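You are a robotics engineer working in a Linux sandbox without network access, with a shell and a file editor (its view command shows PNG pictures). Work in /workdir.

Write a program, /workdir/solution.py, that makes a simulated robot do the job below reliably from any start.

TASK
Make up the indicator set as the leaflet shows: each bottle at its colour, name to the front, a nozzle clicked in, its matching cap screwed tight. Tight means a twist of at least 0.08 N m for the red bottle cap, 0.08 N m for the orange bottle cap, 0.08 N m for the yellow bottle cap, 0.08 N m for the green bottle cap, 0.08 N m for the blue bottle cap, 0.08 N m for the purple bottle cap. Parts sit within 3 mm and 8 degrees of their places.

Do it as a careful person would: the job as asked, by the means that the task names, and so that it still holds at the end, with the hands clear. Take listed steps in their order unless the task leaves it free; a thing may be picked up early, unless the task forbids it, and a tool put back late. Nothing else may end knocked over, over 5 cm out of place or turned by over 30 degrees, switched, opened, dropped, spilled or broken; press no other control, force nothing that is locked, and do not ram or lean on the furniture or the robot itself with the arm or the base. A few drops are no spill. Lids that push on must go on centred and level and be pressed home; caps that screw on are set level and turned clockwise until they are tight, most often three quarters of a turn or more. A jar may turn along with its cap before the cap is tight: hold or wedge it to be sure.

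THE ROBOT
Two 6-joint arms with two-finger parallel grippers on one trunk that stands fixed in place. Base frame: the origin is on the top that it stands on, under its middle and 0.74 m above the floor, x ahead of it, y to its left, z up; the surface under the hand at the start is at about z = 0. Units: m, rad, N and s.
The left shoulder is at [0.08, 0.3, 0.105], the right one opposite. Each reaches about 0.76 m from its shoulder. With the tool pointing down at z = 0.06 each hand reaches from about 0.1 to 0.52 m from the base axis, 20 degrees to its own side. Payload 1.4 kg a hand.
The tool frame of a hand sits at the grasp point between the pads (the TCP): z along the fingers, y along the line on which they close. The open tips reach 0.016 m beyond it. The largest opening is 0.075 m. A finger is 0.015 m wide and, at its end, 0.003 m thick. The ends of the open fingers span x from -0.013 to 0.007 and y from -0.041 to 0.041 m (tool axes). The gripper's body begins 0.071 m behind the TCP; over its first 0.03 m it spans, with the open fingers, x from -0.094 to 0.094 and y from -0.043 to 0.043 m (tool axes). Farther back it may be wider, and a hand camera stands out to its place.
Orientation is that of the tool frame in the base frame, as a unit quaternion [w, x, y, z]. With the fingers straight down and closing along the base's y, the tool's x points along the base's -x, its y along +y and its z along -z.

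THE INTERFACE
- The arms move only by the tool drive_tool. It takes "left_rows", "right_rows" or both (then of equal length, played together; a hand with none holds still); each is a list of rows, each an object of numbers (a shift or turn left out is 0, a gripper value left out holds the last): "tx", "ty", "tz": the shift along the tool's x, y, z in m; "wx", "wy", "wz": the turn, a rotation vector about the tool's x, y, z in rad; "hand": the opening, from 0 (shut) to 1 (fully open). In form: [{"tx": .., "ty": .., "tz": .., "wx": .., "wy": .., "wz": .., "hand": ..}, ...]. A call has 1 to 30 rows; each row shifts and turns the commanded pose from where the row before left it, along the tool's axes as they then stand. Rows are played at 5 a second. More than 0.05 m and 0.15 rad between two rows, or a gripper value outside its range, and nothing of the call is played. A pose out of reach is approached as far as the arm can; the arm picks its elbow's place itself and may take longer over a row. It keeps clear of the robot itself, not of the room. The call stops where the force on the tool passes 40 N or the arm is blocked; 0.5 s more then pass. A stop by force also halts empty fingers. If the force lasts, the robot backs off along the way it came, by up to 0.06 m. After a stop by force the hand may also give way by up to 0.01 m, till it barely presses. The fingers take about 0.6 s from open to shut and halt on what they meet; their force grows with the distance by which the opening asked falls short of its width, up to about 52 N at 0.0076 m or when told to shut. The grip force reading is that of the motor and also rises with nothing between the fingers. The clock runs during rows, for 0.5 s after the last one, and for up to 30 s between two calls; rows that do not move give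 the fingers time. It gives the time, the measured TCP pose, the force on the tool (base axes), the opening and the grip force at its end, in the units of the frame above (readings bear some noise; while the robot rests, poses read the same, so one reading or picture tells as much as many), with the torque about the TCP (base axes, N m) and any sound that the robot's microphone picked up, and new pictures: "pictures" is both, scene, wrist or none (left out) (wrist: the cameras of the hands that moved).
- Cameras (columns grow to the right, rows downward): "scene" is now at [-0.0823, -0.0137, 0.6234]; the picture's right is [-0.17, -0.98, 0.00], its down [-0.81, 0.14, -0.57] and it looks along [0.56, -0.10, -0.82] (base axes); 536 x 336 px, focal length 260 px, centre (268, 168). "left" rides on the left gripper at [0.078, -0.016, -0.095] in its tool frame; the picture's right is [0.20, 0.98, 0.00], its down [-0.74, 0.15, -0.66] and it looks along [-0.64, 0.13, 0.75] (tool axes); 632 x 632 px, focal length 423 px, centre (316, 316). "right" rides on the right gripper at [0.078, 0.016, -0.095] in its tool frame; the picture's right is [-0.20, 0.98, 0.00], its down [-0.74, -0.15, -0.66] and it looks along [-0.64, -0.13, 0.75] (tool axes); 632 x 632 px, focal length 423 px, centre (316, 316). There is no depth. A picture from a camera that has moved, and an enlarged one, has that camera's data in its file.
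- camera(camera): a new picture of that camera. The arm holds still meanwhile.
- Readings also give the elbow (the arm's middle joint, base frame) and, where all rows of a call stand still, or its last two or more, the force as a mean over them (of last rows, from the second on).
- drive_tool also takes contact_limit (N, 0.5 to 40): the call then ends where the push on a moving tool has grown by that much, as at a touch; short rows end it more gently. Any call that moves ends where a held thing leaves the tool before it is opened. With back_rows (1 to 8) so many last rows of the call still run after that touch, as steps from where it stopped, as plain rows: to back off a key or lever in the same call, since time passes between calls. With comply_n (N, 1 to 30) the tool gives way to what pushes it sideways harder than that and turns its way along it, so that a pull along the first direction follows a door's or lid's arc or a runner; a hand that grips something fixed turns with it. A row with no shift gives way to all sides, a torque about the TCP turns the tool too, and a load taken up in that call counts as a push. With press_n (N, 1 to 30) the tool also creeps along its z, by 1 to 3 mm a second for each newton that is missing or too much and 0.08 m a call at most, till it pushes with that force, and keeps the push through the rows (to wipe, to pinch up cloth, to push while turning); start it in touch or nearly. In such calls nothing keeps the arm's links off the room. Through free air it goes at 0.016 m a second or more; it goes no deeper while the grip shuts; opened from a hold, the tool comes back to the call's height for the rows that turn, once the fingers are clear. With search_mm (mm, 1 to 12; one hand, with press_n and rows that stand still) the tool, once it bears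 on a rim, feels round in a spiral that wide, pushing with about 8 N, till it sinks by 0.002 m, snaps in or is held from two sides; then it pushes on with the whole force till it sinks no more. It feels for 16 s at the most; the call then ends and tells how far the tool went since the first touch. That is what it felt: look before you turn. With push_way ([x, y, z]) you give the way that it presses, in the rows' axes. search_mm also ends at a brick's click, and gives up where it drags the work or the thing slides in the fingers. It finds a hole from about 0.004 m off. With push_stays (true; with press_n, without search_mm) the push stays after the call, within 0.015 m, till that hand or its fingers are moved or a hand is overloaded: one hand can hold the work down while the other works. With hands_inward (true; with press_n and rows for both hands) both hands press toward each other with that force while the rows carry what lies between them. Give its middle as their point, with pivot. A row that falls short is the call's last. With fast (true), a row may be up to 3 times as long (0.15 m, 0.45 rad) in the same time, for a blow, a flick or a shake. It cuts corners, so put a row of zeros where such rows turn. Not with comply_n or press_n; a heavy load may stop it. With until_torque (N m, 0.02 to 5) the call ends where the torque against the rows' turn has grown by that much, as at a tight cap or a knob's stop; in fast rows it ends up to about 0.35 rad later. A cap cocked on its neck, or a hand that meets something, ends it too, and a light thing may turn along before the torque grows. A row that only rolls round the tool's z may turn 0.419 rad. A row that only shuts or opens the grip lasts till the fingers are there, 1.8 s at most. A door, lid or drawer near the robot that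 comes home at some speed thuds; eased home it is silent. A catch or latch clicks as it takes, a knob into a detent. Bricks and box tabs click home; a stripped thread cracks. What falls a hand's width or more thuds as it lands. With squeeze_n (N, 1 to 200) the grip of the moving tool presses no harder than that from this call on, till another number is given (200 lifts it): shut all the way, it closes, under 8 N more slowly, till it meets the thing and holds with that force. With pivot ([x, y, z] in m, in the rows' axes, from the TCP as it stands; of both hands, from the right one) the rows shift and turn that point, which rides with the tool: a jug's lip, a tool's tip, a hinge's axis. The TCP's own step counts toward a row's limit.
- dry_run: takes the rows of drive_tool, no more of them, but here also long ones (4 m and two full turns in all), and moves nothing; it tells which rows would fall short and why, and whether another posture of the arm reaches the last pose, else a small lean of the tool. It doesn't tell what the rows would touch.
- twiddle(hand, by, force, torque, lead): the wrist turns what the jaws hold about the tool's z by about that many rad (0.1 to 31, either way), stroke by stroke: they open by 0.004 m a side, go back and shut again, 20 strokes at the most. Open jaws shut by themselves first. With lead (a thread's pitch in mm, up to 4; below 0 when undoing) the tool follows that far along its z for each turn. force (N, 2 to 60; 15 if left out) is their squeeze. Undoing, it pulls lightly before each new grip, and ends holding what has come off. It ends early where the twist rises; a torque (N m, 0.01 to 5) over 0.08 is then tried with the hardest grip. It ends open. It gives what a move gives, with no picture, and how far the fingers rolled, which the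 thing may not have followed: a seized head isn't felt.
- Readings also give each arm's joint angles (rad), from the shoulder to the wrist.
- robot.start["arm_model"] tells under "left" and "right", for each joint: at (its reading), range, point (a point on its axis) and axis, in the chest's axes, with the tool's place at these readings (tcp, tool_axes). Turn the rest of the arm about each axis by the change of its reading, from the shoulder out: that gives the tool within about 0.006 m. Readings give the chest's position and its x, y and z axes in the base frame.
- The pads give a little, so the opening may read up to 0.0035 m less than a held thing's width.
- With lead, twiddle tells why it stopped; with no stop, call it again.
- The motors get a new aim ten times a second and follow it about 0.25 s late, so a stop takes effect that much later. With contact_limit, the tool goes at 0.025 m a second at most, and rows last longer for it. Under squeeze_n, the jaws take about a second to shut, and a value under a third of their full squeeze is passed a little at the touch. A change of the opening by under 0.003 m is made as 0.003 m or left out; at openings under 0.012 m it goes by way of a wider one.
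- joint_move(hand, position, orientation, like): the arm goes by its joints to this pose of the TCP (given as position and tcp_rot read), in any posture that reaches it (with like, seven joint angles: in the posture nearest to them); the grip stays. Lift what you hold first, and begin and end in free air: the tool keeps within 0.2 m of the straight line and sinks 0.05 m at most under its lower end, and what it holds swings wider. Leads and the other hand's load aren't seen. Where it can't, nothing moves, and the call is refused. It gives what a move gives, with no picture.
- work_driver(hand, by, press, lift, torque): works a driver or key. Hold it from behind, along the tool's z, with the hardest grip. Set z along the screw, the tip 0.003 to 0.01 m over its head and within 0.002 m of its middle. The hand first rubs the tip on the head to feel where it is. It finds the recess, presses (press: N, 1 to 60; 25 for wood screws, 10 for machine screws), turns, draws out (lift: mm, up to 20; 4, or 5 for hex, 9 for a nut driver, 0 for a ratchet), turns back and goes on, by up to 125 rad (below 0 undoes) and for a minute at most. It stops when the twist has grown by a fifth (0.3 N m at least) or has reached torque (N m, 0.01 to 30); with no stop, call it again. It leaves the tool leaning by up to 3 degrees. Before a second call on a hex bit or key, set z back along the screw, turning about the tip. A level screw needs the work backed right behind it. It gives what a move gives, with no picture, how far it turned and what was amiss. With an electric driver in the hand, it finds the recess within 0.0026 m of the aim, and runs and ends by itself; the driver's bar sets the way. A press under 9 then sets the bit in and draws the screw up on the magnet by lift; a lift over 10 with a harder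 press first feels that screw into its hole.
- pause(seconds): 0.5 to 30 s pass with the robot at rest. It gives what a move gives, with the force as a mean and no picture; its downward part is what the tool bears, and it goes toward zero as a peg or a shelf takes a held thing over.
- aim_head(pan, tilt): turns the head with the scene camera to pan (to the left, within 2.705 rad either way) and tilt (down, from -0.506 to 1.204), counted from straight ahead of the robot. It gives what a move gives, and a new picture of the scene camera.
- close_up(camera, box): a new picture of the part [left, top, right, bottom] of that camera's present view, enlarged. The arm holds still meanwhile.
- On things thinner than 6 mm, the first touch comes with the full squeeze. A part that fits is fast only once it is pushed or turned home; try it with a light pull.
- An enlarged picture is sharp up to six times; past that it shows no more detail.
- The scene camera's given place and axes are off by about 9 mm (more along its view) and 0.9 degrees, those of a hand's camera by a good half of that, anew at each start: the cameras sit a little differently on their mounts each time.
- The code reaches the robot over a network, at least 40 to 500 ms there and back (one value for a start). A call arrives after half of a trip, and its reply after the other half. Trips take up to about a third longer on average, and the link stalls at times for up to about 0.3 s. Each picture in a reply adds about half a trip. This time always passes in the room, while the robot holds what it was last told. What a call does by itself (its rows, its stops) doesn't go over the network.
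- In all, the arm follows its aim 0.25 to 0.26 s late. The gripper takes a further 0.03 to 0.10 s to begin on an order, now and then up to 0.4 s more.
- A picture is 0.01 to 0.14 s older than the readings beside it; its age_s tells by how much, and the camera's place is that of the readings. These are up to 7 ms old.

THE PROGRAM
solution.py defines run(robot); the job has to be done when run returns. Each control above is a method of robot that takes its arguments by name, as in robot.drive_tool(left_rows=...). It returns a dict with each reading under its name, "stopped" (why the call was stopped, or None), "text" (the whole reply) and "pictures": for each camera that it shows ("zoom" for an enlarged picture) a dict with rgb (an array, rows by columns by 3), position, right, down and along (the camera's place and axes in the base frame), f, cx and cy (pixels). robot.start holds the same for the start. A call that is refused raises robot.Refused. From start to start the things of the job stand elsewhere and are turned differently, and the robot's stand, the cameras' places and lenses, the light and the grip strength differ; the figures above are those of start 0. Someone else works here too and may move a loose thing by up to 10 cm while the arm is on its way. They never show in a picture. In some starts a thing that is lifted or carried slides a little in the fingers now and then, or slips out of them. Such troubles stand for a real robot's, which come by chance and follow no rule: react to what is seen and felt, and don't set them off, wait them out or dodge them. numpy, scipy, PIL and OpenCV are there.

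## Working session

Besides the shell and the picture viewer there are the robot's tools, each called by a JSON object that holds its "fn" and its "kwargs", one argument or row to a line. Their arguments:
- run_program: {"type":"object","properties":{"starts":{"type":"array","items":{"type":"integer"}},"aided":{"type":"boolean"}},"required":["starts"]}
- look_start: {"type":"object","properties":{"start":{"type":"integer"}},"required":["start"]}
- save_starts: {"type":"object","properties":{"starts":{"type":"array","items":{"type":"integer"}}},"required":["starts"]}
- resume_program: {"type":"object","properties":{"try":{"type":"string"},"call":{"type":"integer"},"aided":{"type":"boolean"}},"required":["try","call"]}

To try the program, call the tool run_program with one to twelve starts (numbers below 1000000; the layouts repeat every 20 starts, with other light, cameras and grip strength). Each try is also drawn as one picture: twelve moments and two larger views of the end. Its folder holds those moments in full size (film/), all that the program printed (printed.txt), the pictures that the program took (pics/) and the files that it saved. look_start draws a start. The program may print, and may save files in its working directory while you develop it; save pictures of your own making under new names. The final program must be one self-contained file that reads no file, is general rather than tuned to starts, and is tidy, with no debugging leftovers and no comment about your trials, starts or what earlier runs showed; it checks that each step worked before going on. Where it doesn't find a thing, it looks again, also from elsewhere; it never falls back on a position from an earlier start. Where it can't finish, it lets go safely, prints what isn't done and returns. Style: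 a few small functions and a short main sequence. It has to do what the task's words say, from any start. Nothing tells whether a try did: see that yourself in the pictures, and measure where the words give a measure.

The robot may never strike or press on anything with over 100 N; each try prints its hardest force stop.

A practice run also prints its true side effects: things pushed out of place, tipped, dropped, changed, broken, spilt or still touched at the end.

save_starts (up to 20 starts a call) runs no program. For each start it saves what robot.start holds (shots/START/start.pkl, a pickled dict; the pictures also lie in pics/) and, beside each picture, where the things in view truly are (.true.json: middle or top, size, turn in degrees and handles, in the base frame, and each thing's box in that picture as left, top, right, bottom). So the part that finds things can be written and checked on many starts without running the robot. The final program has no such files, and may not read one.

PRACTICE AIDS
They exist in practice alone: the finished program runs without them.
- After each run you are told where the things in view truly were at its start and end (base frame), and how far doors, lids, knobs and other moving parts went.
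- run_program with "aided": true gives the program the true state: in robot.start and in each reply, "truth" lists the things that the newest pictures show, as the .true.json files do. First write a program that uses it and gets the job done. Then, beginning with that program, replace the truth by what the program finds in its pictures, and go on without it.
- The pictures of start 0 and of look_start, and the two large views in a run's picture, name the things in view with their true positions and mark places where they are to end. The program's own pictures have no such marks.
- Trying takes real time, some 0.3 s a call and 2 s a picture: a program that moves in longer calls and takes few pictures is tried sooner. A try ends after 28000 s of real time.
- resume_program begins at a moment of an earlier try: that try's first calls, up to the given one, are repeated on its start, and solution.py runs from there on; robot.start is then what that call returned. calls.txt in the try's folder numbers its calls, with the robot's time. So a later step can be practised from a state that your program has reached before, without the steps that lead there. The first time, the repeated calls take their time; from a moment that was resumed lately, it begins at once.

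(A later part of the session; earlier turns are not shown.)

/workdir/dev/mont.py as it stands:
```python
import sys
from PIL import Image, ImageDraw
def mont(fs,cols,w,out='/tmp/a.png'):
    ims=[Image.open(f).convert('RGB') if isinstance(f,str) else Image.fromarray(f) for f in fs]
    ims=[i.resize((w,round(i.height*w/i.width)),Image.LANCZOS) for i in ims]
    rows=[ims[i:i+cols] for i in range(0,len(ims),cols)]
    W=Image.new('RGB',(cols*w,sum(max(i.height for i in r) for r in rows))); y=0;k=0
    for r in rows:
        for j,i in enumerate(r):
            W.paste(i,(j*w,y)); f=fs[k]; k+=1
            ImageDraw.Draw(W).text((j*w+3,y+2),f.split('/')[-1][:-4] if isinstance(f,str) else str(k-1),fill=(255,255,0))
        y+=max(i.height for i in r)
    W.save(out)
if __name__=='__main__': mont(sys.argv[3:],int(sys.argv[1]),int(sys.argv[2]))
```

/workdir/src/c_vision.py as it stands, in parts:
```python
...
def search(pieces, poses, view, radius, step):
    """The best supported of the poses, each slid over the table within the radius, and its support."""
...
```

```bash
cd /workdir && cat dev/vf.py dev/lib.py dev/hooks.py dev/lg.sh; ls runs | tail -20
```

```text
import sys; sys.path.insert(0,'/workdir/dev')
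from lib import *
V=load_views(sys.argv[1]+'/'); ims=[]
for n in map(int,sys.argv[2:]):
    v=V[n]; b=bench_at(v)
    im=draw(v,[(t.pieces(),t.pose) for t in b.things if t.pose is not None and t is not b.leaflet]); im=np.ascontiguousarray(im); cv2.putText(im,str(n),(5,40),0,1.1,(255,255,0),2); ims.append(im)
mont(ims,3 if len(ims)<7 else 4,430 if len(ims)<7 else 330)
import glob,pickle,json,sys,time
for _f in sorted(glob.glob('/workdir/src/[a-y]_*.py')): exec(compile(open(_f).read(),_f,'exec'))
from PIL import Image
sys.path.insert(0,'/workdir/dev')
from mont import mont
np.set_printoptions(precision=4,suppress=True,linewidth=200)
def draw(view,items,crop=None,size=300,tracer=None):
    """items: list of (pieces,T)"""
    pts=[view.project(apply(T,(tracer or outline)(p,T,view).points)) for p,T in items]
    im=(255*(view.rgb/255.)**0.7).astype('u1'); im[(view.open<0.5)&(np.indices(view.open.shape).sum(0)%6==0)]=[0,120,255]
    if crop:
        a=np.vstack(pts[:1]); c=(a.min(0)+a.max(0))/2; h=np.ptp(a,axis=0).max()*0.5*crop; k=size/(2*h)
        im=cv2.warpAffine(im,np.array([[k,0,size/2-k*c[0]],[0,k,size/2-k*c[1]]]),(size,size),flags=cv2.INTER_CUBIC); pts=[(p-c)*k+size/2 for p in pts]
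    for p in pts:
        for u in np.clip(p,-999,9999): cv2.circle(im,tuple((u*16).astype(int)),14,(0,255,255),-1,cv2.LINE_AA,4)
    return im
def truth(s):
    th={}
    for f in glob.glob(f'/workdir/shots/{s}/pics/*.true.json'):
        for t in json.load(open(f))['things']: th[(t['name'],tuple(t['centre']))]=t
    return list(th.values())
def load_views(run):
    d=glob.glob(f'/workdir/runs/{run}*')[0] if run[-1]!='/' else '/workdir/runs/'+run[:-1]; out={}; fs=pic_files(d)
    for r in pickle.load(open(d+'/views.pkl','rb')):
        f=fs.get((r['n'],r['cam']),'')
        if not os.path.exists(f): continue
        v=View(dict(rgb=np.array(Image.open(f).convert('RGB')),f=r['f'],cx=r['centre'][0]+.5,cy=r['centre'][1]+.5),r['pose'])
        v.open=np.unpackbits(r['open'])[:v.open.size].reshape(r['shape']).astype('f4'); v.rec=r; out[r['n']]=v
    return out
def bench_at(v):
    b=Bench.__new__(Bench); ts=[Thing(**{k:copy.copy(x) for k,x in t.items() if k in Thing.__dataclass_fields__}) for t in v.rec['things']]
    b.rack,b.leaflet,b.block=ts[:3]; b.parts=ts[3:]; b.bottles,b.caps,b.nozzles=ts[3:9],ts[9:15],ts[15:]; b.arms=[]; b.things=ts
    return b
import os
def pic_files(d):
    st,rs=pickle.load(open(d+'/replies.pkl','rb')); fs=sorted(glob.glob(d+'/pics/*.png'),key=lambda f:int(f.split('/')[-1].split('_')[0])); out={}
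    for n,_,_,r in [(0,0,0,st)]+rs:
        for c in r['pictures']:
            f=next((f for f in fs if f.endswith(f'_{c}.png') and (n==0)==('/000_' in f)),None)
            if f: fs.remove(f); out[n,c]=f
    return out
def show_fit(view,pieces,T,size=260,crop=1.35,text=''):
    line=outline(pieces,T,view); uv=view.project(apply(T,line.points)); e,ok,hid=find_edges(view,line,T,2.0)
    miss=abs(((uv-e)*line.normals).sum(1))
    c=(uv.min(0)+uv.max(0))/2; h=np.ptp(uv,axis=0).max()*0.5*crop; k=size/(2*h)
    im=(255*(view.rgb/255.)**0.8).astype('u1'); im=cv2.warpAffine(im,np.array([[k,0,size/2-k*c[0]],[0,k,size/2-k*c[1]]]),(size,size),flags=cv2.INTER_CUBIC)
    for u,o,hd,m in zip((uv-c)*k+size/2,ok,hid,miss): cv2.circle(im,tuple((u*16).astype(int)),20,(0,100,255) if hd else (0,255,0) if o and m<1.5 else (255,0,255),-1,cv2.LINE_AA,4)
    cv2.putText(im,text,(2,size-5),0,0.45,(0,0,0),3); cv2.putText(im,text,(2,size-5),0,0.45,(255,255,255),1)
    return im
def layout_run(n): return glob.glob(f'/workdir/runs/01[567]_start{n}')[0]
def layout(n):
    th = {(t['name'], tuple(t['centre'])): t for t in truth(n)}
    st, rs = pickle.load(open(layout_run(n) + '/replies.pkl', 'rb'))
    for r in [st] + [r[3] for r in rs]:
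        for t in r.get('truth', []):
            if not any(k[0] == t['name'] and np.linalg.norm(np.subtract(k[1], t['centre'])) < 0.01 for k in th): th[t['name'], tuple(t['centre'])] = t
    return list(th.values())


# ================= development hooks (not in the final program)
import pickle as _pk, time as _tm, traceback as _tb, functools as _ft, re as _re, os as _os
np.set_printoptions(precision=4, suppress=True, linewidth=200)
_S = dict(n=0, clock=0, replies=[], f=None, t0=_tm.time(), depth=0, bench=None)
def L(*a):
    if _S['f'] is None: _S['f'] = open(_os.environ.get('LOGTO', 'log.txt'), 'w')
    print(f"[{_S['n']:4d} {_S['clock']:6.1f} {_tm.time()-_S['t0']:5.0f}]", ' ' * _S['depth'], *a, file=_S['f'], flush=True)
def P(T):
    if T is None: return None
    return f"({T[0,3]*1e3:.1f},{T[1,3]*1e3:.1f},{T[2,3]*1e3:.1f} h{heading(T[:3,0 if lean(T)<0.8 or lean(T)>1.9 else 2])/DEG:.0f} l{lean(T)/DEG:.1f})"
def D(A, B):
    "B relative to A, world axes"
    return f"[{' '.join(f'{v:.1f}' for v in (at(B)-at(A))*1e3)} | {' '.join(f'{v:.1f}' for v in untwist(B@inv(A))[3:]/DEG)}]"
_call = Bench.call
def _logged_call(self, control, **a):
    _S['bench'] = self; _S['n'] += 1
    r = _call(self, control, **a)
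    _S['clock'] = r.get('clock', _S['clock'])
    _S['replies'].append((_S['n'], control, {k: v for k, v in a.items() if 'rows' not in k}, {**r, 'pictures': {c: {k: v for k, v in p.items() if k != 'rgb'} for c, p in r.get('pictures', {}).items()}}))
    side = next((s for s in SIDE if s + '_rows' in a or a.get('hand') == s), None)
    opts = {k: v for k, v in a.items() if 'rows' not in k and k != 'push_way'}
    if side and (opts.keys() - {'pictures'} or r['stopped'] or 'sound' in r['text']):
        arm = self.arms[side == 'right']
        L('call', control, side, opts, 'tool', P(arm.tool), 'w%.1f' % (arm.opening * 1e3), 'F', r[side + '_ft_force'], 'g', r[side + '_grip_force'], 'stop:', (r['stopped'] or '')[:75],
          {k: v for k, v in r.items() if not k.startswith(('left', 'right', 'chest', 'head', 'stopped')) and k not in ('text', 'pictures', 'truth', 'clock', 'stopped')})
    return r
Bench.call = _logged_call
def _wrap(owner, name, before=None, after=None, nest=False):
    g = globals(); f = getattr(owner, name) if owner else g.get(name)
    if f is None: return
    @_ft.wraps(f)
    def w(*a, **k):
        b = before(*a, **k) if before else None
        _S['depth'] += nest
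        try: r = f(*a, **k)
        except Failure as e:
            if nest: L('FAIL', name, e)
            raise
        finally: _S['depth'] -= nest
        if after: after(r, b, *a, **k)
        return r
    if owner: setattr(owner, name, w)
    else: g[name] = w
_wrap(Arm, 'calibrate', lambda s, T, c: s.tool, lambda r, b, s, T, c: L('calib', s.side, len(s.sightings), 'jump', D(b, T), 'resid', D(inv(s.correction) @ T, T), 'sd', (np.sqrt(np.diag(c)) / [MM, MM, MM, DEG, DEG, DEG]).round(2)))
_wrap(Arm, 'settle', lambda s, T, t: (_S['n'], s.tool), lambda r, b, s, T, t: L('settle', _S['n'] - b[0], D(T, b[1]), '->', D(T, s.tool)))
_wrap(Arm, 'travel', lambda s, q, o=None: (_S['n'], _tm.process_time()), lambda r, b, s, q, o=None: L('travel', s.side, _S['n'] - b[0], (q / DEG).round(), D(forward(s.side, q), s.reading), 'cpu %.1f' % (_tm.process_time() - b[1])))
_wrap(Bench, 'observe', lambda s, v: ({t: t.pose for t in s.loose()}, _tm.process_time()), lambda r, b, s, v: L('observe', 'cpu %.1f' % (_tm.process_time() - b[1]), '; '.join(f"{t} {'NEW ' + P(t.pose) if b[0][t] is None else '%.1f' % (apart(b[0][t], t.pose) * 1e3)}" for t in r), 'LOST', [str(t) for t in b[0] if t.pose is None and b[0][t] is not None]))
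_wrap(None, 'plan_carry', lambda *a, **k: _tm.process_time(), lambda r, b, bench, part, goal, detours=True: detours and L('plan', part, P(part.pose), part.faces.round(1), r.arm.side, 'cost %.2f' % r.cost, P(r.tool), 'spot', P(r.spot), 'cpu %.1f' % (_tm.process_time() - b)))
_wrap(None, 'measure_hold', lambda arm, v: arm.load.pose, lambda r, b, arm, v: L('hold', (untwist(inv(arm.tool) @ arm.load.pose @ inv(b) @ arm.tool) / [MM, MM, MM, DEG, DEG, DEG]).round(1), 'foot', D(b, arm.load.pose), 'score %.2f shown %.2f' % (_S['fit'].score, _S['fit'].shown)))
_wrap(None, 'fit_mount', None, lambda r, b, side, *a: L('mount', side, D(nominal_mount(side), r.pose), round(r.score, 2)))
for _n in ('get_ready', 'rack_bottle', 'fit_nozzle', 'screw_cap', 'pick', 'put_down', 'survey', 'bring', 'release', 'lower', 'read_name', 'draw_clear', 'recover', 'check_bottles', 'press_home', 'feel_in', 'take_hold', 'set_in'):
    _wrap(None, _n, (lambda n: lambda *a, **k: L(n, *[str(x) for x in a if isinstance(x, (int, Thing))]) if n not in ('survey', 'read_name') else None)(_n), None, True)
_wrap(None, 'stroke', None, lambda r, b, arm, tools: L('stroke', len(tools), r, D(tools[r[0]], arm.tool)))
_fit = fit
def fit(*a, **k):
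    _S['fit'] = r = _fit(*a, **k); return r
_wrap(None, 'rise_of', None, lambda r, b, bench, part, v: L('rise', part, r and round(r * 1e3, 1), D(part.pose, _S['fit'].pose), 'score %.2f shown %.2f' % (_S['fit'].score, _S['fit'].shown)))
_S['views'] = []
def _keep(view, bench, arm):
    things = [bench.rack, bench.leaflet, bench.block] + bench.parts
    _S['views'].append(dict(n=_S['n'], cam=arm.side if arm else 'zoom' if _S['n'] else 'scene', pose=view.pose, f=view.f, centre=view.centre, open=np.packbits(view.open > 0.5), shape=view.open.shape,
                            tool=arm and arm.tool, opening=arm and arm.opening, load=arm and arm.load and things.index(arm.load), things=[dict(t.__dict__) for t in things]))
_wrap(Arm, 'look', None, lambda v, b, s, *a, **k: _keep(v, s.bench, s))
_wrap(Bench, 'head_view', None, lambda v, b, s, p: _keep(v, s, None))
def snapshot(bench, name):
    if _os.environ.get('LOGTO'): return
    things = [bench.rack, bench.leaflet, bench.block] + bench.bottles + bench.caps + bench.nozzles
    _pk.dump(dict(things=[t.__dict__ for t in things], head=bench.head_correction, scene=bench.overview, n=_S['n'],
                  arms=[{**{k: v for k, v in a.__dict__.items() if k != 'bench'}, 'load': a.load and things.index(a.load)} for a in bench.arms]), open(f'snap_{name}.pkl', 'wb'))
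    L('SNAP', name)
def restore(robot, path):
    s = _pk.load(open(path, 'rb')); robot.start.setdefault('pictures', {})['scene'] = s['scene']; bench = Bench(robot)
    things = [bench.rack, bench.leaflet, bench.block] + bench.parts
    for t, d in zip(things, s['things']): t.__dict__.update(d)
    for a, d in zip(bench.arms, s['arms']):
        a.__dict__.update(d); a.load = a.load and things[a.load]; a.take_readings(robot.start)
    bench.head_correction = s['head']; _S['n'] = s['n']
    return bench
for _n in ('get_ready', 'rack_bottle', 'fit_nozzle', 'screw_cap'):
    _wrap(None, _n, None, (lambda n: lambda r, b, bench, *a: snapshot(bench, f"{n}{''.join(str(x) for x in a if isinstance(x, int))}"))(_n))
_run = run
def run(robot):
    _S['start'] = {**robot.start, 'pictures': {c: {k: v for k, v in p.items() if k != 'rgb'} for c, p in robot.start.get('pictures', {}).items()}}
    try: globals().get('experiment', _run)(robot)
    except Exception: L(_tb.format_exc()); print(_tb.format_exc()[-200:])
    finally:
        _pk.dump((_S['start'], _S['replies']), open('replies.pkl', 'wb')); _pk.dump(_S['views'], open('views.pkl', 'wb')); L('END')
        print('calls', _S['n'], 'clock', _S['clock'], 'real', round(_tm.time() - _S['t0']), 'cpu', round(_tm.process_time()))
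def restore_view(robot, run, n):
    import glob
    d = '/workdir/runs/' + run
    snaps = [(_pk.load(open(f, 'rb'))['n'], f) for f in glob.glob(d + '/snap_*.pkl')]
    bench = restore(robot, max(s for s in snaps if s[0] <= n)[1])
    rec = next(r for r in _pk.load(open(d + '/views.pkl', 'rb')) if r['n'] == n)
    for t, dd in zip([bench.rack, bench.leaflet, bench.block] + bench.parts, rec['things']): t.__dict__.update(dd)
    arm = bench.arms[rec['cam'] == 'right']; arm.correction = np.eye(4); arm.correction = rec['tool'] @ inv(arm.tool)
    if rec['load']: arm.load = bench.things[rec['load']]; arm.hold = inv(arm.tool) @ arm.load.pose; arm.shut = True
    _S['n'] = n
    return bench, arm
_wrap(None, 'way_for_block', None, lambda r, b, bench, part, riders: r is not None and L('block way', part, P(r), P(bench.block.pose)))
#!/bin/sh
# lg.sh run from to [keep]
f=$(ls -d /workdir/runs/$1* | head -1)/log.txt
awk -v a=$2 -v b=$3 '{n=substr($0,2,4)+0} /^\[/{p=(n>=a&&n<=b)} p' $f | grep -v -E "${4:-calib|travel|settle|observe| lower$| bring$| release$}" | sed -E 's/^\[ *([0-9]+) +([0-9.]+) +[0-9]+\] +/\1 /; s/stopped in row/row/; s/\((left|right) hand\): //; s/the force on the tool changed.*\{/TOUCH {/; s/drive_tool //; s/call //; s/the (left|right) tool went since the first touch/went/; s/, .stops so far.: [0-9]+//; s/stop:  \{\}//; s/contact_limit/cl/' | cut -c1-${W:-220}
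017_start19
018_start21
018_start25
019_start21
020_start25
021_start25
022_start21
023_start24
023_start27
024_start27
025_start22
025_start30
025_start36
025_start39
026_start42
026_start44
026_start50
026_start59
027_start12
027_start9
```

```bash
cd /workdir && python3 dev/vf.py 027_start9 1515 1524 1532 1539 1546 2>&1 | tail
```

```text
(no output)
```

View /tmp/a.png

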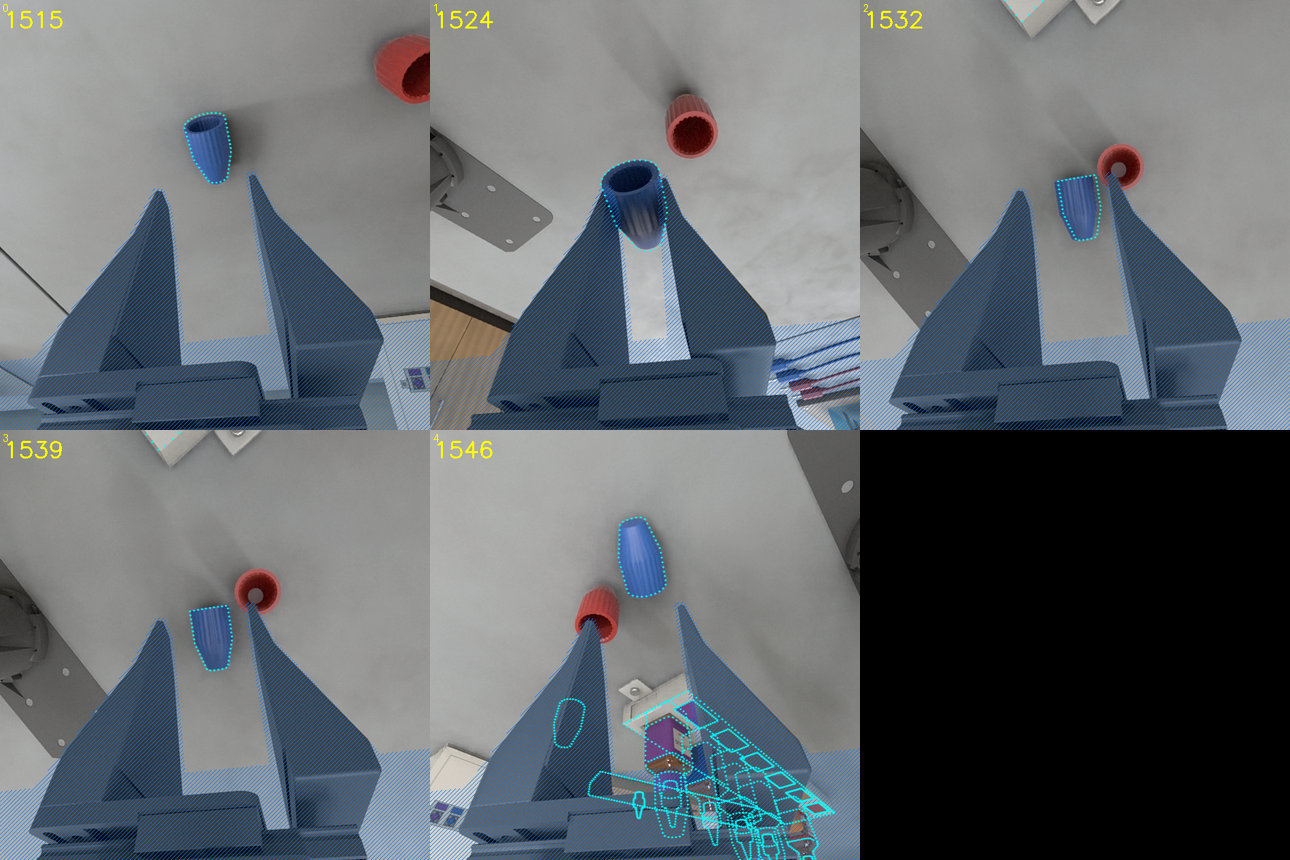

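```bash
cd /workdir && grep -n "red cap" runs/027_start9/log.txt | cut -c1-260 | head -60; cat runs/027_start9/printed.txt
```

```text
52:[  52  110.4   174]     observe cpu 2.4 orange cap 2.3; yellow cap 2.5; green cap 1.1; blue cap 1.1; red cap NEW (280.0,-540.8,12.5 h-52 l90.0); purple cap NEW (375.0,-396.3,0.0 h-1 l0.0) LOST []
156:[ 138  308.6   482]     observe cpu 2.0 red cap 0.0; orange cap 0.0; yellow cap 0.0; blue cap 0.4 LOST []
164:[ 146  327.9   511]     observe cpu 1.2 red cap 1.7; green cap 1.2; blue cap 0.5 LOST []
166:[ 148  332.1   518]     observe cpu 1.4 red cap 1.4; blue cap 1.1 LOST []
168:[ 150  337.0   525]     observe cpu 1.4 red cap 0.8; green cap 2.5 LOST []
216:[ 192  442.2   679]     observe cpu 1.8 red cap 0.0; yellow cap 2.0; green cap 0.0; blue cap 1.2 LOST []
224:[ 200  460.6   698]     observe cpu 1.1 red cap 1.9; green cap 1.6; blue cap 1.8 LOST []
739:[ 577 1278.6  1953]     observe cpu 0.8 red cap 0.0; yellow cap 2.1; blue cap 5.5 LOST []
805:[ 626 1392.8  2110]     observe cpu 0.7 red cap 9.3; blue cap 1.5 LOST []
819:[ 634 1409.5  2136]    observe cpu 1.2 red cap 7.8; yellow cap 0.0; green cap 0.0; blue cap 0.0 LOST []
821:[ 636 1413.7  2144]    observe cpu 1.3 red cap 0.8; yellow cap 0.0; green cap 0.0; blue cap 0.0 LOST []
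830:[ 645 1432.0  2175]    observe cpu 1.4 red cap 1.6; orange cap 0.0; yellow cap 0.0; blue cap 0.0 LOST []
832:[ 647 1436.5  2182]    observe cpu 1.2 red cap 0.0; blue cap 5.2 LOST []
834:[ 649 1441.1  2189]    observe cpu 1.5 red cap 0.0; orange cap 0.7; yellow cap 0.2; green cap 0.0; blue cap 0.4; purple cap 0.0 LOST []
836:[ 651 1446.2  2196]    observe cpu 1.4 red cap 1.7; green cap 1.6; blue cap 1.0 LOST []
848:[ 663 1477.7  2240]    observe cpu 1.3 red cap 2.0; green cap 0.4 LOST []
885:[ 687 1544.1  2343]   set_in red cap
945:[ 739 1674.1  2545]     observe cpu 1.0 red cap 0.0; orange cap 1.7; yellow cap 0.4; green cap 2.1; blue cap 0.0; purple cap 0.0 LOST []
947:[ 741 1678.3  2552]     observe cpu 1.5 red cap 0.9; orange cap 0.0; green cap 1.7; blue cap 0.0 LOST []
951:[ 745 1688.6  2565]     observe cpu 1.5 red cap 0.7; green cap 2.0; blue cap 2.2 LOST []
953:[ 747 1693.3  2572]     observe cpu 1.9 red cap 1.0; blue cap 1.0 LOST []
1005:[ 793 1812.2  2750]     observe cpu 1.1 red cap 1.9; orange cap 0.0; green cap 0.0; blue cap 1.1; nozzle NEW (155.9,-441.3,7.5 h104 l90.0) LOST []
1009:[ 797 1821.7  2764]     observe cpu 1.0 red cap 1.5; green cap 0.0; blue cap 0.5 LOST []
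1011:[ 799 1826.1  2770]     observe cpu 1.1 red cap 1.4; blue cap 1.7; nozzle 1.3 LOST []
1014:[ 801 1832.0  2781]    plan red cap (283.1,-544.2,12.5 h-52 l90.0) [0. 0. 0. 0.] right cost 7.74 (291.2,-554.4,21.5 h128 l180.0) spot (190.0,-340.0,12.5 h-90 l90.0) cpu 1.6
1015:[ 801 1832.0  2781]    pick red cap
1017:[ 803 1838.3  2788]     observe cpu 1.8 red cap 105.7 LOST []
1018:[ 803 1838.3  2788]     FAIL pick the red cap lies otherwise than it seemed
1019:[ 803 1838.3  2788]    FAIL set_in the red cap lies otherwise than it seemed
1020:[ 803 1838.3  2788]   FAIL screw_cap the red cap lies otherwise than it seemed
1036:[ 815 1867.0  2831]     observe cpu 0.7 red cap 0.0; green cap 6.7; blue cap 0.0; purple cap 2.4 LOST []
1061:[ 833 1903.0  2887]     observe cpu 1.3 block 0.0; red cap 0.0 LOST []
1064:[ 835 1907.2  2895]     observe cpu 1.3 block 0.0; red cap 0.0; nozzle 0.0 LOST []
1071:[ 840 1918.7  2913]     observe cpu 0.8 red cap 2.1; green cap 6.2; blue cap 0.0; purple cap 3.5 LOST []
1166:[ 948 2172.2  3336]   set_in red cap
1167:[ 948 2172.2  3338]    plan red cap (382.8,-580.4,12.5 h32 l90.0) [0. 0. 0. 0.] right cost 8.02 (393.8,-573.5,21.5 h32 l180.0) spot (220.0,-440.0,12.5 h90 l90.0) cpu 1.6
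1168:[ 948 2172.2  3338]    pick red cap
1170:[ 951 2181.6  3350]     observe cpu 0.6 red cap 2.5; blue cap 1.5 LOST []
1177:[ 957 2193.8  3366]      DROP red cap row 2
1178:[ 958 2198.5  3371]      FAIL bring the red cap has slipped out of the fingers
1179:[ 958 2198.5  3371]     FAIL put_down the red cap has slipped out of the fingers
1180:[ 958 2198.5  3371]    FAIL set_in the red cap has slipped out of the fingers
1181:[ 958 2198.5  3371]   FAIL screw_cap the red cap has slipped out of the fingers
1186:[ 961 2203.3  3376]     observe cpu 0.7 blue cap 1.3; nozzle 0.4; red cap NEW (254.1,-558.5,12.5 h-52 l90.0) LOST []
1256:[1022 2327.7  3580]   set_in red cap
1260:[1024 2332.1  3589]    plan red cap (254.1,-558.5,12.5 h-52 l90.0) [0. 0. 0. 0.] right cost 8.70 (260.2,-566.3,21.0 h128 l160.0) spot (190.0,-340.0,12.5 h-90 l90.0) cpu 1.4
1261:[1024 2332.1  3589]    pick red cap
1263:[1027 2341.1  3604]     observe cpu 0.7 red cap 1.3 LOST []
1271:[1035 2357.2  3633]      FAIL bring the red cap has slipped out of the fingers
1272:[1035 2357.2  3633]     FAIL put_down the red cap has slipped out of the fingers
1273:[1035 2357.2  3633]    FAIL set_in the red cap has slipped out of the fingers
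1274:[1035 2357.2  3633]   FAIL screw_cap the red cap has slipped out of the fingers
1464:[1212 2772.8  4428]   set_in red cap
1465:[1212 2772.8  4428]    FAIL set_in the red cap is not to be found
1466:[1212 2772.8  4428]   FAIL screw_cap the red cap is not to be found
1471:[1213 2772.8  4430]   set_in red cap
1472:[1213 2772.8  4430]    FAIL set_in the red cap is not to be found
1473:[1213 2772.8  4430]   FAIL screw_cap the red cap is not to be found
1736:[1405 3179.2  5184]   set_in red cap
1853:[1512 3410.8  5608]    FAIL set_in the red cap is not to be found
Trouble at orange: the orange bottle has slipped out of the fingers.
Trouble at blue: the blue bottle has slipped out of the fingers.
Trouble at orange: the orange bottle is not to be found.
Trouble at blue: the blue bottle has slipped out of the fingers.
Trouble at orange: the orange bottle is not to be found.
Trouble at orange: the orange bottle is not to be found.
Trouble at orange: the orange bottle is not to be found.
Trouble at red: the nozzle has slipped out of the fingers.
Trouble at blue: the nozzle has slipped out of the fingers.
Trouble at purple: the nozzle has slipped out of the fingers.
Trouble at blue: the nozzle has slipped out of the fingers.
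Trouble at blue: the nozzle has slipped out of the fingers.
Trouble at blue: the nozzle has slipped out of the fingers.
Trouble at blue: the nozzle is not where it was.
Trouble at red: the red cap lies otherwise than it seemed.
Trouble at yellow: the yellow cap has slipped out of the fingers.
Trouble at red: the red cap has slipped out of the fingers.
Trouble at yellow: the yellow cap has slipped out of the fingers.
Trouble at red: the red cap has slipped out of the fingers.
Trouble at red: the red cap is not to be found.
Trouble at red: the red cap is not to be found.
Trouble at orange: the orange bottle is not to be found.
Trouble at orange: the orange bottle is not to be found.
Trouble at orange: the orange bottle is not to be found.
Trouble at orange: the orange bottle is not to be found.
Trouble at orange: the orange bottle is not to be found.
Trouble at blue: the nozzle has slipped out of the fingers.
Trouble at blue: the nozzle cannot be got down to the table.
Trouble at red: the red cap is not to be found.
Trouble at blue: the fingers have met something on their way to the blue cap.
Trouble at red: the red cap is not to be found.
Trouble at blue: the fingers have met something on their way to the blue cap.
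Trouble at red: the red cap is not to be found.
Trouble at blue: the fingers have met something on their way to the blue cap.
Trouble at red: the red cap is not to be found.
Trouble at red: the red cap is not to be found.
Not done: orange bottle, orange nozzle, red cap, orange cap.
calls 1636 clock 3685.4 real 6157 cpu 567
```

```bash
cd /workdir && python3 - <<'E'
import pickle
for r in ('027_start9','027_start12'):
    V=pickle.load(open(f'runs/{r}/views.pkl','rb'))
    print(r,[(v['n'],v['cam'][0]) for v in V if (80<v['n']<125 if r.endswith('9') else 670<v['n']<700 or 810<v['n']<880)])
E
python3 dev/vf.py 027_start9 86 88 90 91 92 93 && cp /tmp/a.png /tmp/b.png
```

```text
027_start9 [(86, 'r'), (88, 'r'), (90, 'z'), (91, 'z'), (92, 'z'), (93, 'z'), (94, 'z'), (95, 'z'), (97, 'l'), (100, 'r'), (103, 'l'), (106, 'r'), (109, 'l'), (112, 'r'), (115, 'l'), (117, 'l'), (120, 'r'), (123, 'l')]
027_start12 [(677, 'r'), (679, 'r'), (681, 'z'), (683, 'r'), (692, 'r'), (814, 'r'), (817, 'r'), (819, 'r'), (821, 'z'), (823, 'r'), (827, 'r'), (836, 'r'), (838, 'r'), (840, 'r'), (849, 'r'), (856, 'r'), (866, 'r'), (874, 'r')]
```

```bash
cd /workdir && python3 dev/vf.py 027_start9 86 88 90 97 100 103 && cp /tmp/a.png /tmp/b.png && python3 dev/vf.py 027_start12 677 679 681 683 814 817
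```

```text
(no output)
```

View /tmp/b.png

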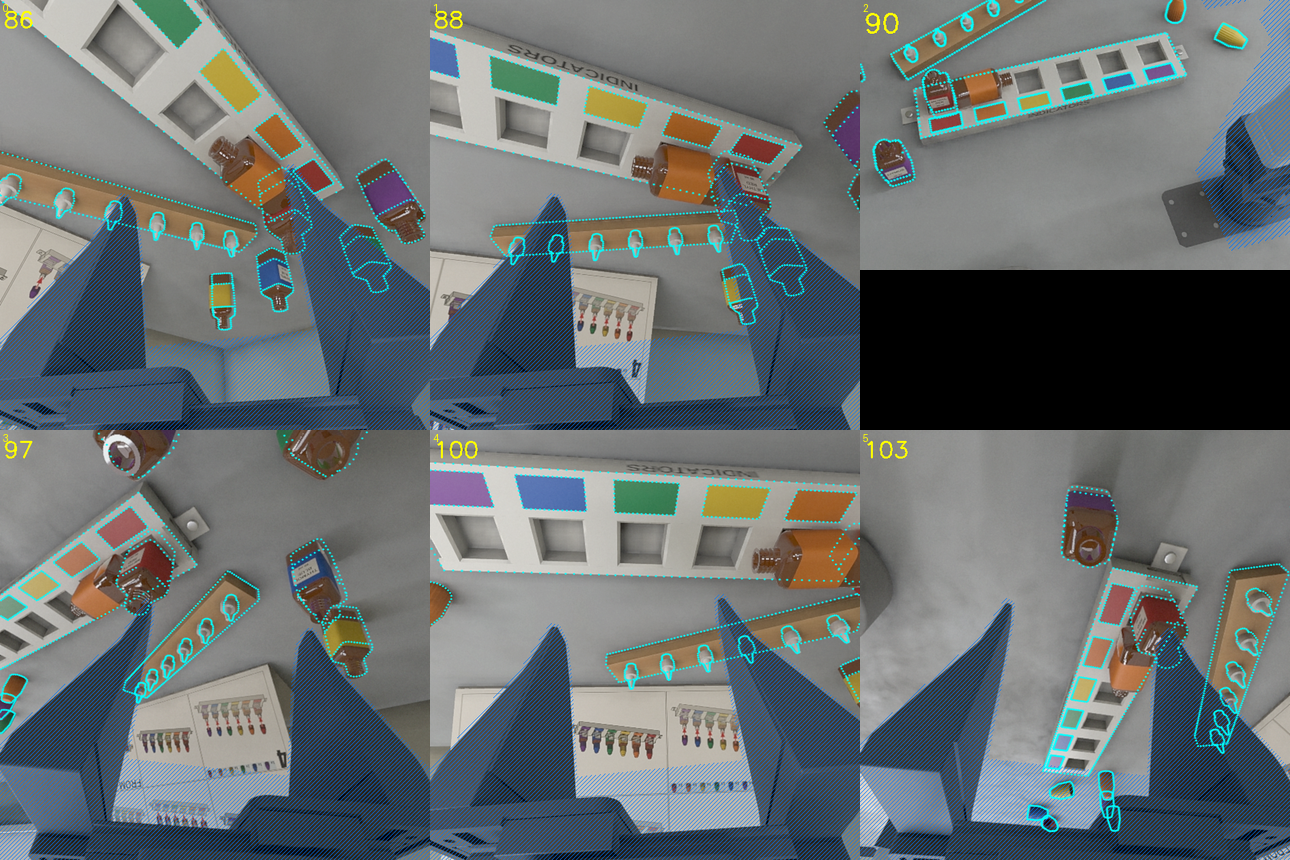

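View /tmp/a.png

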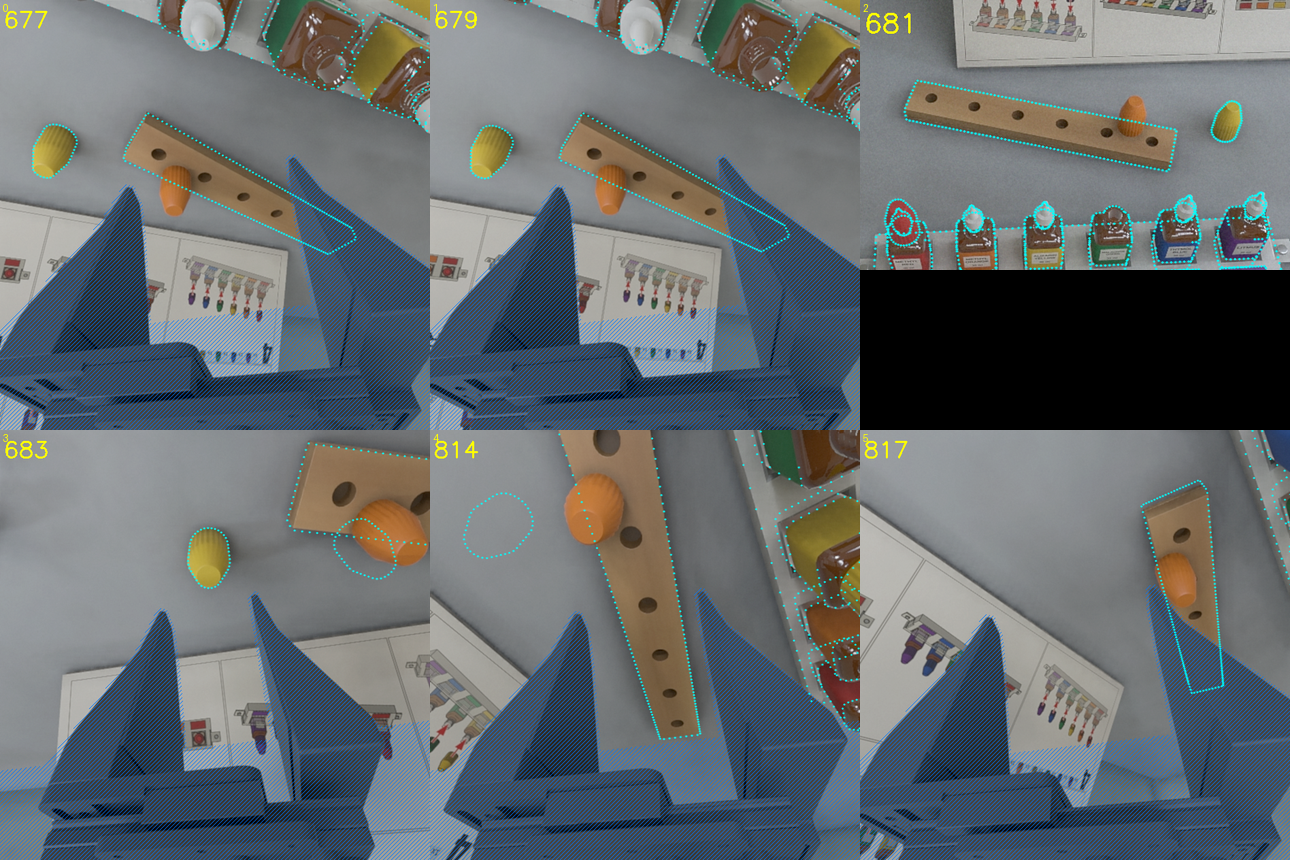

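```bash
cd /workdir && for r in runs/0{15,16,17,18,19,2}*; do n=$(grep -c "slipped" $r/printed.txt 2>/dev/null); d=$(grep -c " DROP " $r/log.txt 2>/dev/null); [ "$n" != 0 ] && echo $r slips $n injected $d; done; grep -n -E "FAIL (bring|pick).*slipped| DROP " runs/027_start9/log.txt | cut -c1-120
```

```text
runs/018_start21 slips 2 injected 0
runs/027_start12 slips 9 injected 10
runs/027_start9 slips 14 injected 9
87:[  80  168.2   261]     DROP orange bottle row 4
88:[  81  173.5   268]     FAIL bring the orange bottle has slipped out of the fingers
288:[ 255  577.5   867]      DROP blue bottle row 5
289:[ 256  583.4   877]      FAIL bring the blue bottle has slipped out of the fingers
365:[ 304  685.5  1020]      DROP blue bottle row 2
366:[ 305  691.4  1029]      FAIL bring the blue bottle has slipped out of the fingers
485:[ 369  837.6  1264]      DROP nozzle row 5
560:[ 432  970.0  1471]     DROP nozzle row 2
561:[ 433  974.4  1476]     FAIL bring the nozzle has slipped out of the fingers
604:[ 464 1042.2  1581]      FAIL bring the nozzle has slipped out of the fingers
666:[ 510 1140.7  1741]     DROP nozzle row 11
667:[ 511 1146.8  1751]     FAIL bring the nozzle has slipped out of the fingers
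757:[ 590 1311.5  1993]      FAIL bring the nozzle has slipped out of the fingers
1052:[ 829 1893.9  2873]     DROP yellow cap row 3
1053:[ 830 1898.7  2881]     FAIL bring the yellow cap has slipped out of the fingers
1177:[ 957 2193.8  3366]      DROP red cap row 2
1178:[ 958 2198.5  3371]      FAIL bring the red cap has slipped out of the fingers
1247:[1018 2319.2  3566]     DROP yellow cap row 1
1248:[1019 2323.8  3573]     FAIL bring the yellow cap has slipped out of the fingers
1271:[1035 2357.2  3633]      FAIL bring the red cap has slipped out of the fingers
1655:[1345 3043.2  4908]      FAIL bring the nozzle has slipped out of the fingers
```

```bash
cd /workdir && grep -n "slipped" runs/027_start9/log.txt | grep -v -E "FAIL (set_in|put_down|fit_nozzle|screw_cap|rack_bottle)" | cut -c1-100 | tail -12; W=200 sh dev/lg.sh 027_start9 452 465; echo; W=200 sh dev/lg.sh 027_start9 575 591; echo;  W=200 sh dev/lg.sh 027_start9 1024 1036; ls runs | wc -l; ls runs | tr '\n' ' '
```

```text
487:[ 370  843.0  1269]      FAIL lower the nozzle has slipped out of the fingers
488:[ 370  843.0  1269]     FAIL feel_in the nozzle has slipped out of the fingers
561:[ 433  974.4  1476]     FAIL bring the nozzle has slipped out of the fingers
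604:[ 464 1042.2  1581]      FAIL bring the nozzle has slipped out of the fingers
667:[ 511 1146.8  1751]     FAIL bring the nozzle has slipped out of the fingers
757:[ 590 1311.5  1993]      FAIL bring the nozzle has slipped out of the fingers
809:[ 628 1397.7  2120]      FAIL lower the nozzle has slipped out of the fingers
1053:[ 830 1898.7  2881]     FAIL bring the yellow cap has slipped out of the fingers
1178:[ 958 2198.5  3371]      FAIL bring the red cap has slipped out of the fingers
1248:[1019 2323.8  3573]     FAIL bring the yellow cap has slipped out of the fingers
1271:[1035 2357.2  3633]      FAIL bring the red cap has slipped out of the fingers
1655:[1345 3043.2  4908]      FAIL bring the nozzle has slipped out of the fingers
452 left {'cl': 5} tool (252.2,302.7,26.4 h60 l179.5) w13.7 F [-0.7, 0.4, 0.3] g 34.0 
453 left {'cl': 5} tool (252.1,303.0,18.1 h60 l179.7) w13.7 F [0.4, 0.5, -0.5] g 33.6 stop: row 6 TOUCH {}
455 plan nozzle (258.6,314.0,7.5 h-120 l90.0) [0. 0. 0. 0.] left cost 4.97 (248.9,297.3,18.8 h60 l150.0) spot (130.0,-90.0,2.0 h-90 l15.0) cpu 1.3
455 pick nozzle
459 left {'cl': 4} tool (248.7,297.4,20.2 h60 l149.9) w30.0 F [-0.6, -0.2, 0.8] g 0.1 stop: row 15 TOUCH {}
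460 left {'squeeze_n': 35} tool (248.9,298.0,16.7 h60 l149.6) w13.7 F [-1.2, 0.4, 0.9] g 33.0 
461 put_down
464 left {} tool (130.8,-89.8,85.9 h91 l134.2) w0.0 F [0.0, 0.6, 0.5] g 0.1 stop: row 3 the held thing left the tool; the commanded p {'heard': 'thud'}
464 FAIL bring the nozzle has slipped out of the fingers
464 FAIL put_down the nozzle has slipped out of the fingers
464 FAIL set_in the nozzle has slipped out of the fingers
464 FAIL fit_nozzle the nozzle has slipped out of the fingers
464 recover

579 right {'cl': 5} tool (189.6,-357.7,25.7 h90 l179.7) w14.1 F [-0.9, -1.5, 0.1] g 31.5 
580 right {'cl': 5} tool (188.4,-356.8,18.1 h90 l179.7) w14.1 F [-0.7, 0.5, 0.4] g 31.3 stop: row 6 TOUCH {}
582 plan nozzle (188.4,-344.8,7.5 h-90 l90.0) [0. 0. 0. 0.] right cost 4.88 (188.4,-364.1,18.8 h90 l150.0) spot (100.0,-120.0,2.0 h120 l15.0) cpu 1.6
582 pick nozzle
585 right {'cl': 4} tool (189.0,-364.5,20.1 h90 l150.1) w30.0 F [0.1, 0.0, -0.4] g 0.1 stop: row 15 TOUCH {}
587 right {'squeeze_n': 35} tool (188.4,-363.5,16.9 h90 l149.7) w13.7 F [-0.3, -0.5, -0.7] g 34.5 
588 put_down
590 right {} tool (134.8,-133.6,100.2 h-76 l139.8) w0.0 F [-1.3, -0.3, 0.2] g 40.0 stop: row 13 the held thing left the tool; the commanded {'heard': 'thud'}
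590 FAIL bring the nozzle has slipped out of the fingers
590 FAIL put_down the nozzle has slipped out of the fingers
590 FAIL set_in the nozzle has slipped out of the fingers
590 FAIL fit_nozzle the nozzle has slipped out of the fingers
590 recover

1024 plan red cap (254.1,-558.5,12.5 h-52 l90.0) [0. 0. 0. 0.] right cost 8.70 (260.2,-566.3,21.0 h128 l160.0) spot (190.0,-340.0,12.5 h-90 l90.0) cpu 1.4
1024 pick red cap
1029 right {'cl': 4} tool (259.6,-568.1,19.8 h128 l159.9) w40.7 F [0.0, -0.6, 0.0] g 0.0 stop: row 15 TOUCH {}
1032 right {'squeeze_n': 30} tool (257.7,-565.5,21.7 h128 l160.0) w24.1 F [0.5, -1.2, 0.2] g 28.1 
1033 put_down
1035 right {} tool (190.8,-351.8,84.5 h90 l159.8) w0.0 F [-1.4, 0.2, -0.8] g 33.6 stop: row 7 the held thing left the tool; the commanded  {}
1035 FAIL bring the red cap has slipped out of the fingers
1035 FAIL put_down the red cap has slipped out of the fingers
1035 FAIL set_in the red cap has slipped out of the fingers
1035 FAIL screw_cap the red cap has slipped out of the fingers
1035 recover
52
002_start5 003_start5 004_start5 005_start5 006_start5 007_start5 008_start5 009_start5 010_start5 011_start5 012_start5 013_start5 014_start5 015_start0 015_start1 015_start2 015_start3 016_start10 016_start11 016_start4 016_start5 016_start6 016_start7 016_start8 016_start9 017_start12 017_start13 017_start14 017_start15 017_start16 017_start17 017_start18 017_start19 018_start21 018_start25 019_start21 020_start25 021_start25 022_start21 023_start24 023_start27 024_start27 025_start22 025_start30 025_start36 025_start39 026_start42 026_start44 026_start50 026_start59 027_start12 027_start9 
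```

```bash
cd /workdir && grep -n -B12 -E "FAIL (bring|lower|pick).*slipped" runs/018_start21/log.txt | grep -E "plan|squeeze|left the tool|FAIL" | cut -c1-250; echo; for r in runs/0{15,16,17,18,23,25,26,27}*; do echo $r $(grep -E "plan .* l90.0\) \[" $r/log.txt | wc -l) lyingplans, lifts $(grep -c -E "\] +pick " $r/log.txt) slides: $(grep -E "\] +hold " $r/log.txt | python3 -c "
import sys,re
out=[]
for l in sys.stdin:
    m=re.search(r'hold \[([^]]*)\]',l)
    if m:
        v=list(map(float,m.group(1).split()))
        if abs(v[2])>3.5 or abs(v[4])>7: out.append('%.0f/%.0f'%(v[2],v[4]))
print(*out)"); done
```

```text
366-[ 297  506.6   637]    plan nozzle (428.2,-233.4,7.5 h136 l90.0) [0. 0. 0. 0.] right cost 3.88 (414.2,-220.1,18.8 h136 l150.0) spot None cpu 0.3
373-[ 306  519.1   648]     call drive_tool right {'squeeze_n': 35} tool (412.4,-221.1,17.8 h135 l150.0) w13.8 F [-0.2, 0.0, 1.1] g 31.9 stop:  {}
375-[ 308  522.7   650]     call drive_tool right {} tool (371.7,-235.9,113.1 h104 l159.8) w0.0 F [2.1, -0.1, 1.2] g 0.0 stop: stopped in row 7 (right hand): the held thing left the tool; the commanded  {}
376:[ 308  522.7   650]     FAIL bring the nozzle has slipped out of the fingers
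559-[ 423  744.9   843]    plan orange cap (443.9,-351.5,0.0 h-1 l0.0) [0. 0. 0. 0.] right cost 1.97 (442.3,-351.4,21.9 h179 l170.0) spot None cpu 0.0
567-[ 433  758.8   852]     call drive_tool right {'squeeze_n': 30} tool (447.0,-350.6,23.0 h178 l169.8) w23.8 F [1.2, -0.9, -0.5] g 30.8 stop:  {}
569-[ 436  764.6   856]     call drive_tool right {} tool (285.7,28.0,153.0 h-121 l169.8) w0.0 F [-1.4, -1.1, -0.6] g 29.2 stop: stopped in row 10 (right hand): the held thing left the tool; the commanded {}
570:[ 436  764.6   856]     FAIL bring the orange cap has slipped out of the fingers

runs/015_start0 0 lyingplans, lifts 0 slides:
runs/015_start1 0 lyingplans, lifts 0 slides:
runs/015_start2 0 lyingplans, lifts 0 slides:
runs/015_start3 0 lyingplans, lifts 0 slides:
runs/016_start10 0 lyingplans, lifts 0 slides:
runs/016_start11 0 lyingplans, lifts 0 slides:
runs/016_start4 0 lyingplans, lifts 0 slides:
runs/016_start5 0 lyingplans, lifts 0 slides:
runs/016_start6 0 lyingplans, lifts 0 slides:
runs/016_start7 0 lyingplans, lifts 0 slides:
runs/016_start8 0 lyingplans, lifts 0 slides:
runs/016_start9 0 lyingplans, lifts 0 slides:
runs/017_start12 0 lyingplans, lifts 0 slides:
runs/017_start13 0 lyingplans, lifts 0 slides:
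runs/017_start14 0 lyingplans, lifts 0 slides:
runs/017_start15 0 lyingplans, lifts 0 slides:
runs/017_start16 0 lyingplans, lifts 0 slides:
runs/017_start17 0 lyingplans, lifts 0 slides:
runs/017_start18 0 lyingplans, lifts 0 slides:
runs/017_start19 0 lyingplans, lifts 0 slides:
runs/018_start21 13 lyingplans, lifts 30 slides:
runs/018_start25 2 lyingplans, lifts 15 slides:
runs/023_start24 14 lyingplans, lifts 36 slides: 3/-12
runs/023_start27 14 lyingplans, lifts 31 slides: 3/25
runs/025_start22 12 lyingplans, lifts 20 slides: -1/12
runs/025_start30 16 lyingplans, lifts 42 slides:
runs/025_start36 9 lyingplans, lifts 34 slides:
runs/025_start39 6 lyingplans, lifts 13 slides:
runs/026_start42 6 lyingplans, lifts 26 slides: 0/24
runs/026_start44 6 lyingplans, lifts 26 slides:
runs/026_start50 8 lyingplans, lifts 30 slides: 2/12
runs/026_start59 9 lyingplans, lifts 30 slides: 10/-6 3/18
runs/027_start12 29 lyingplans, lifts 36 slides:
runs/027_start9 25 lyingplans, lifts 47 slides: 5/-0
```

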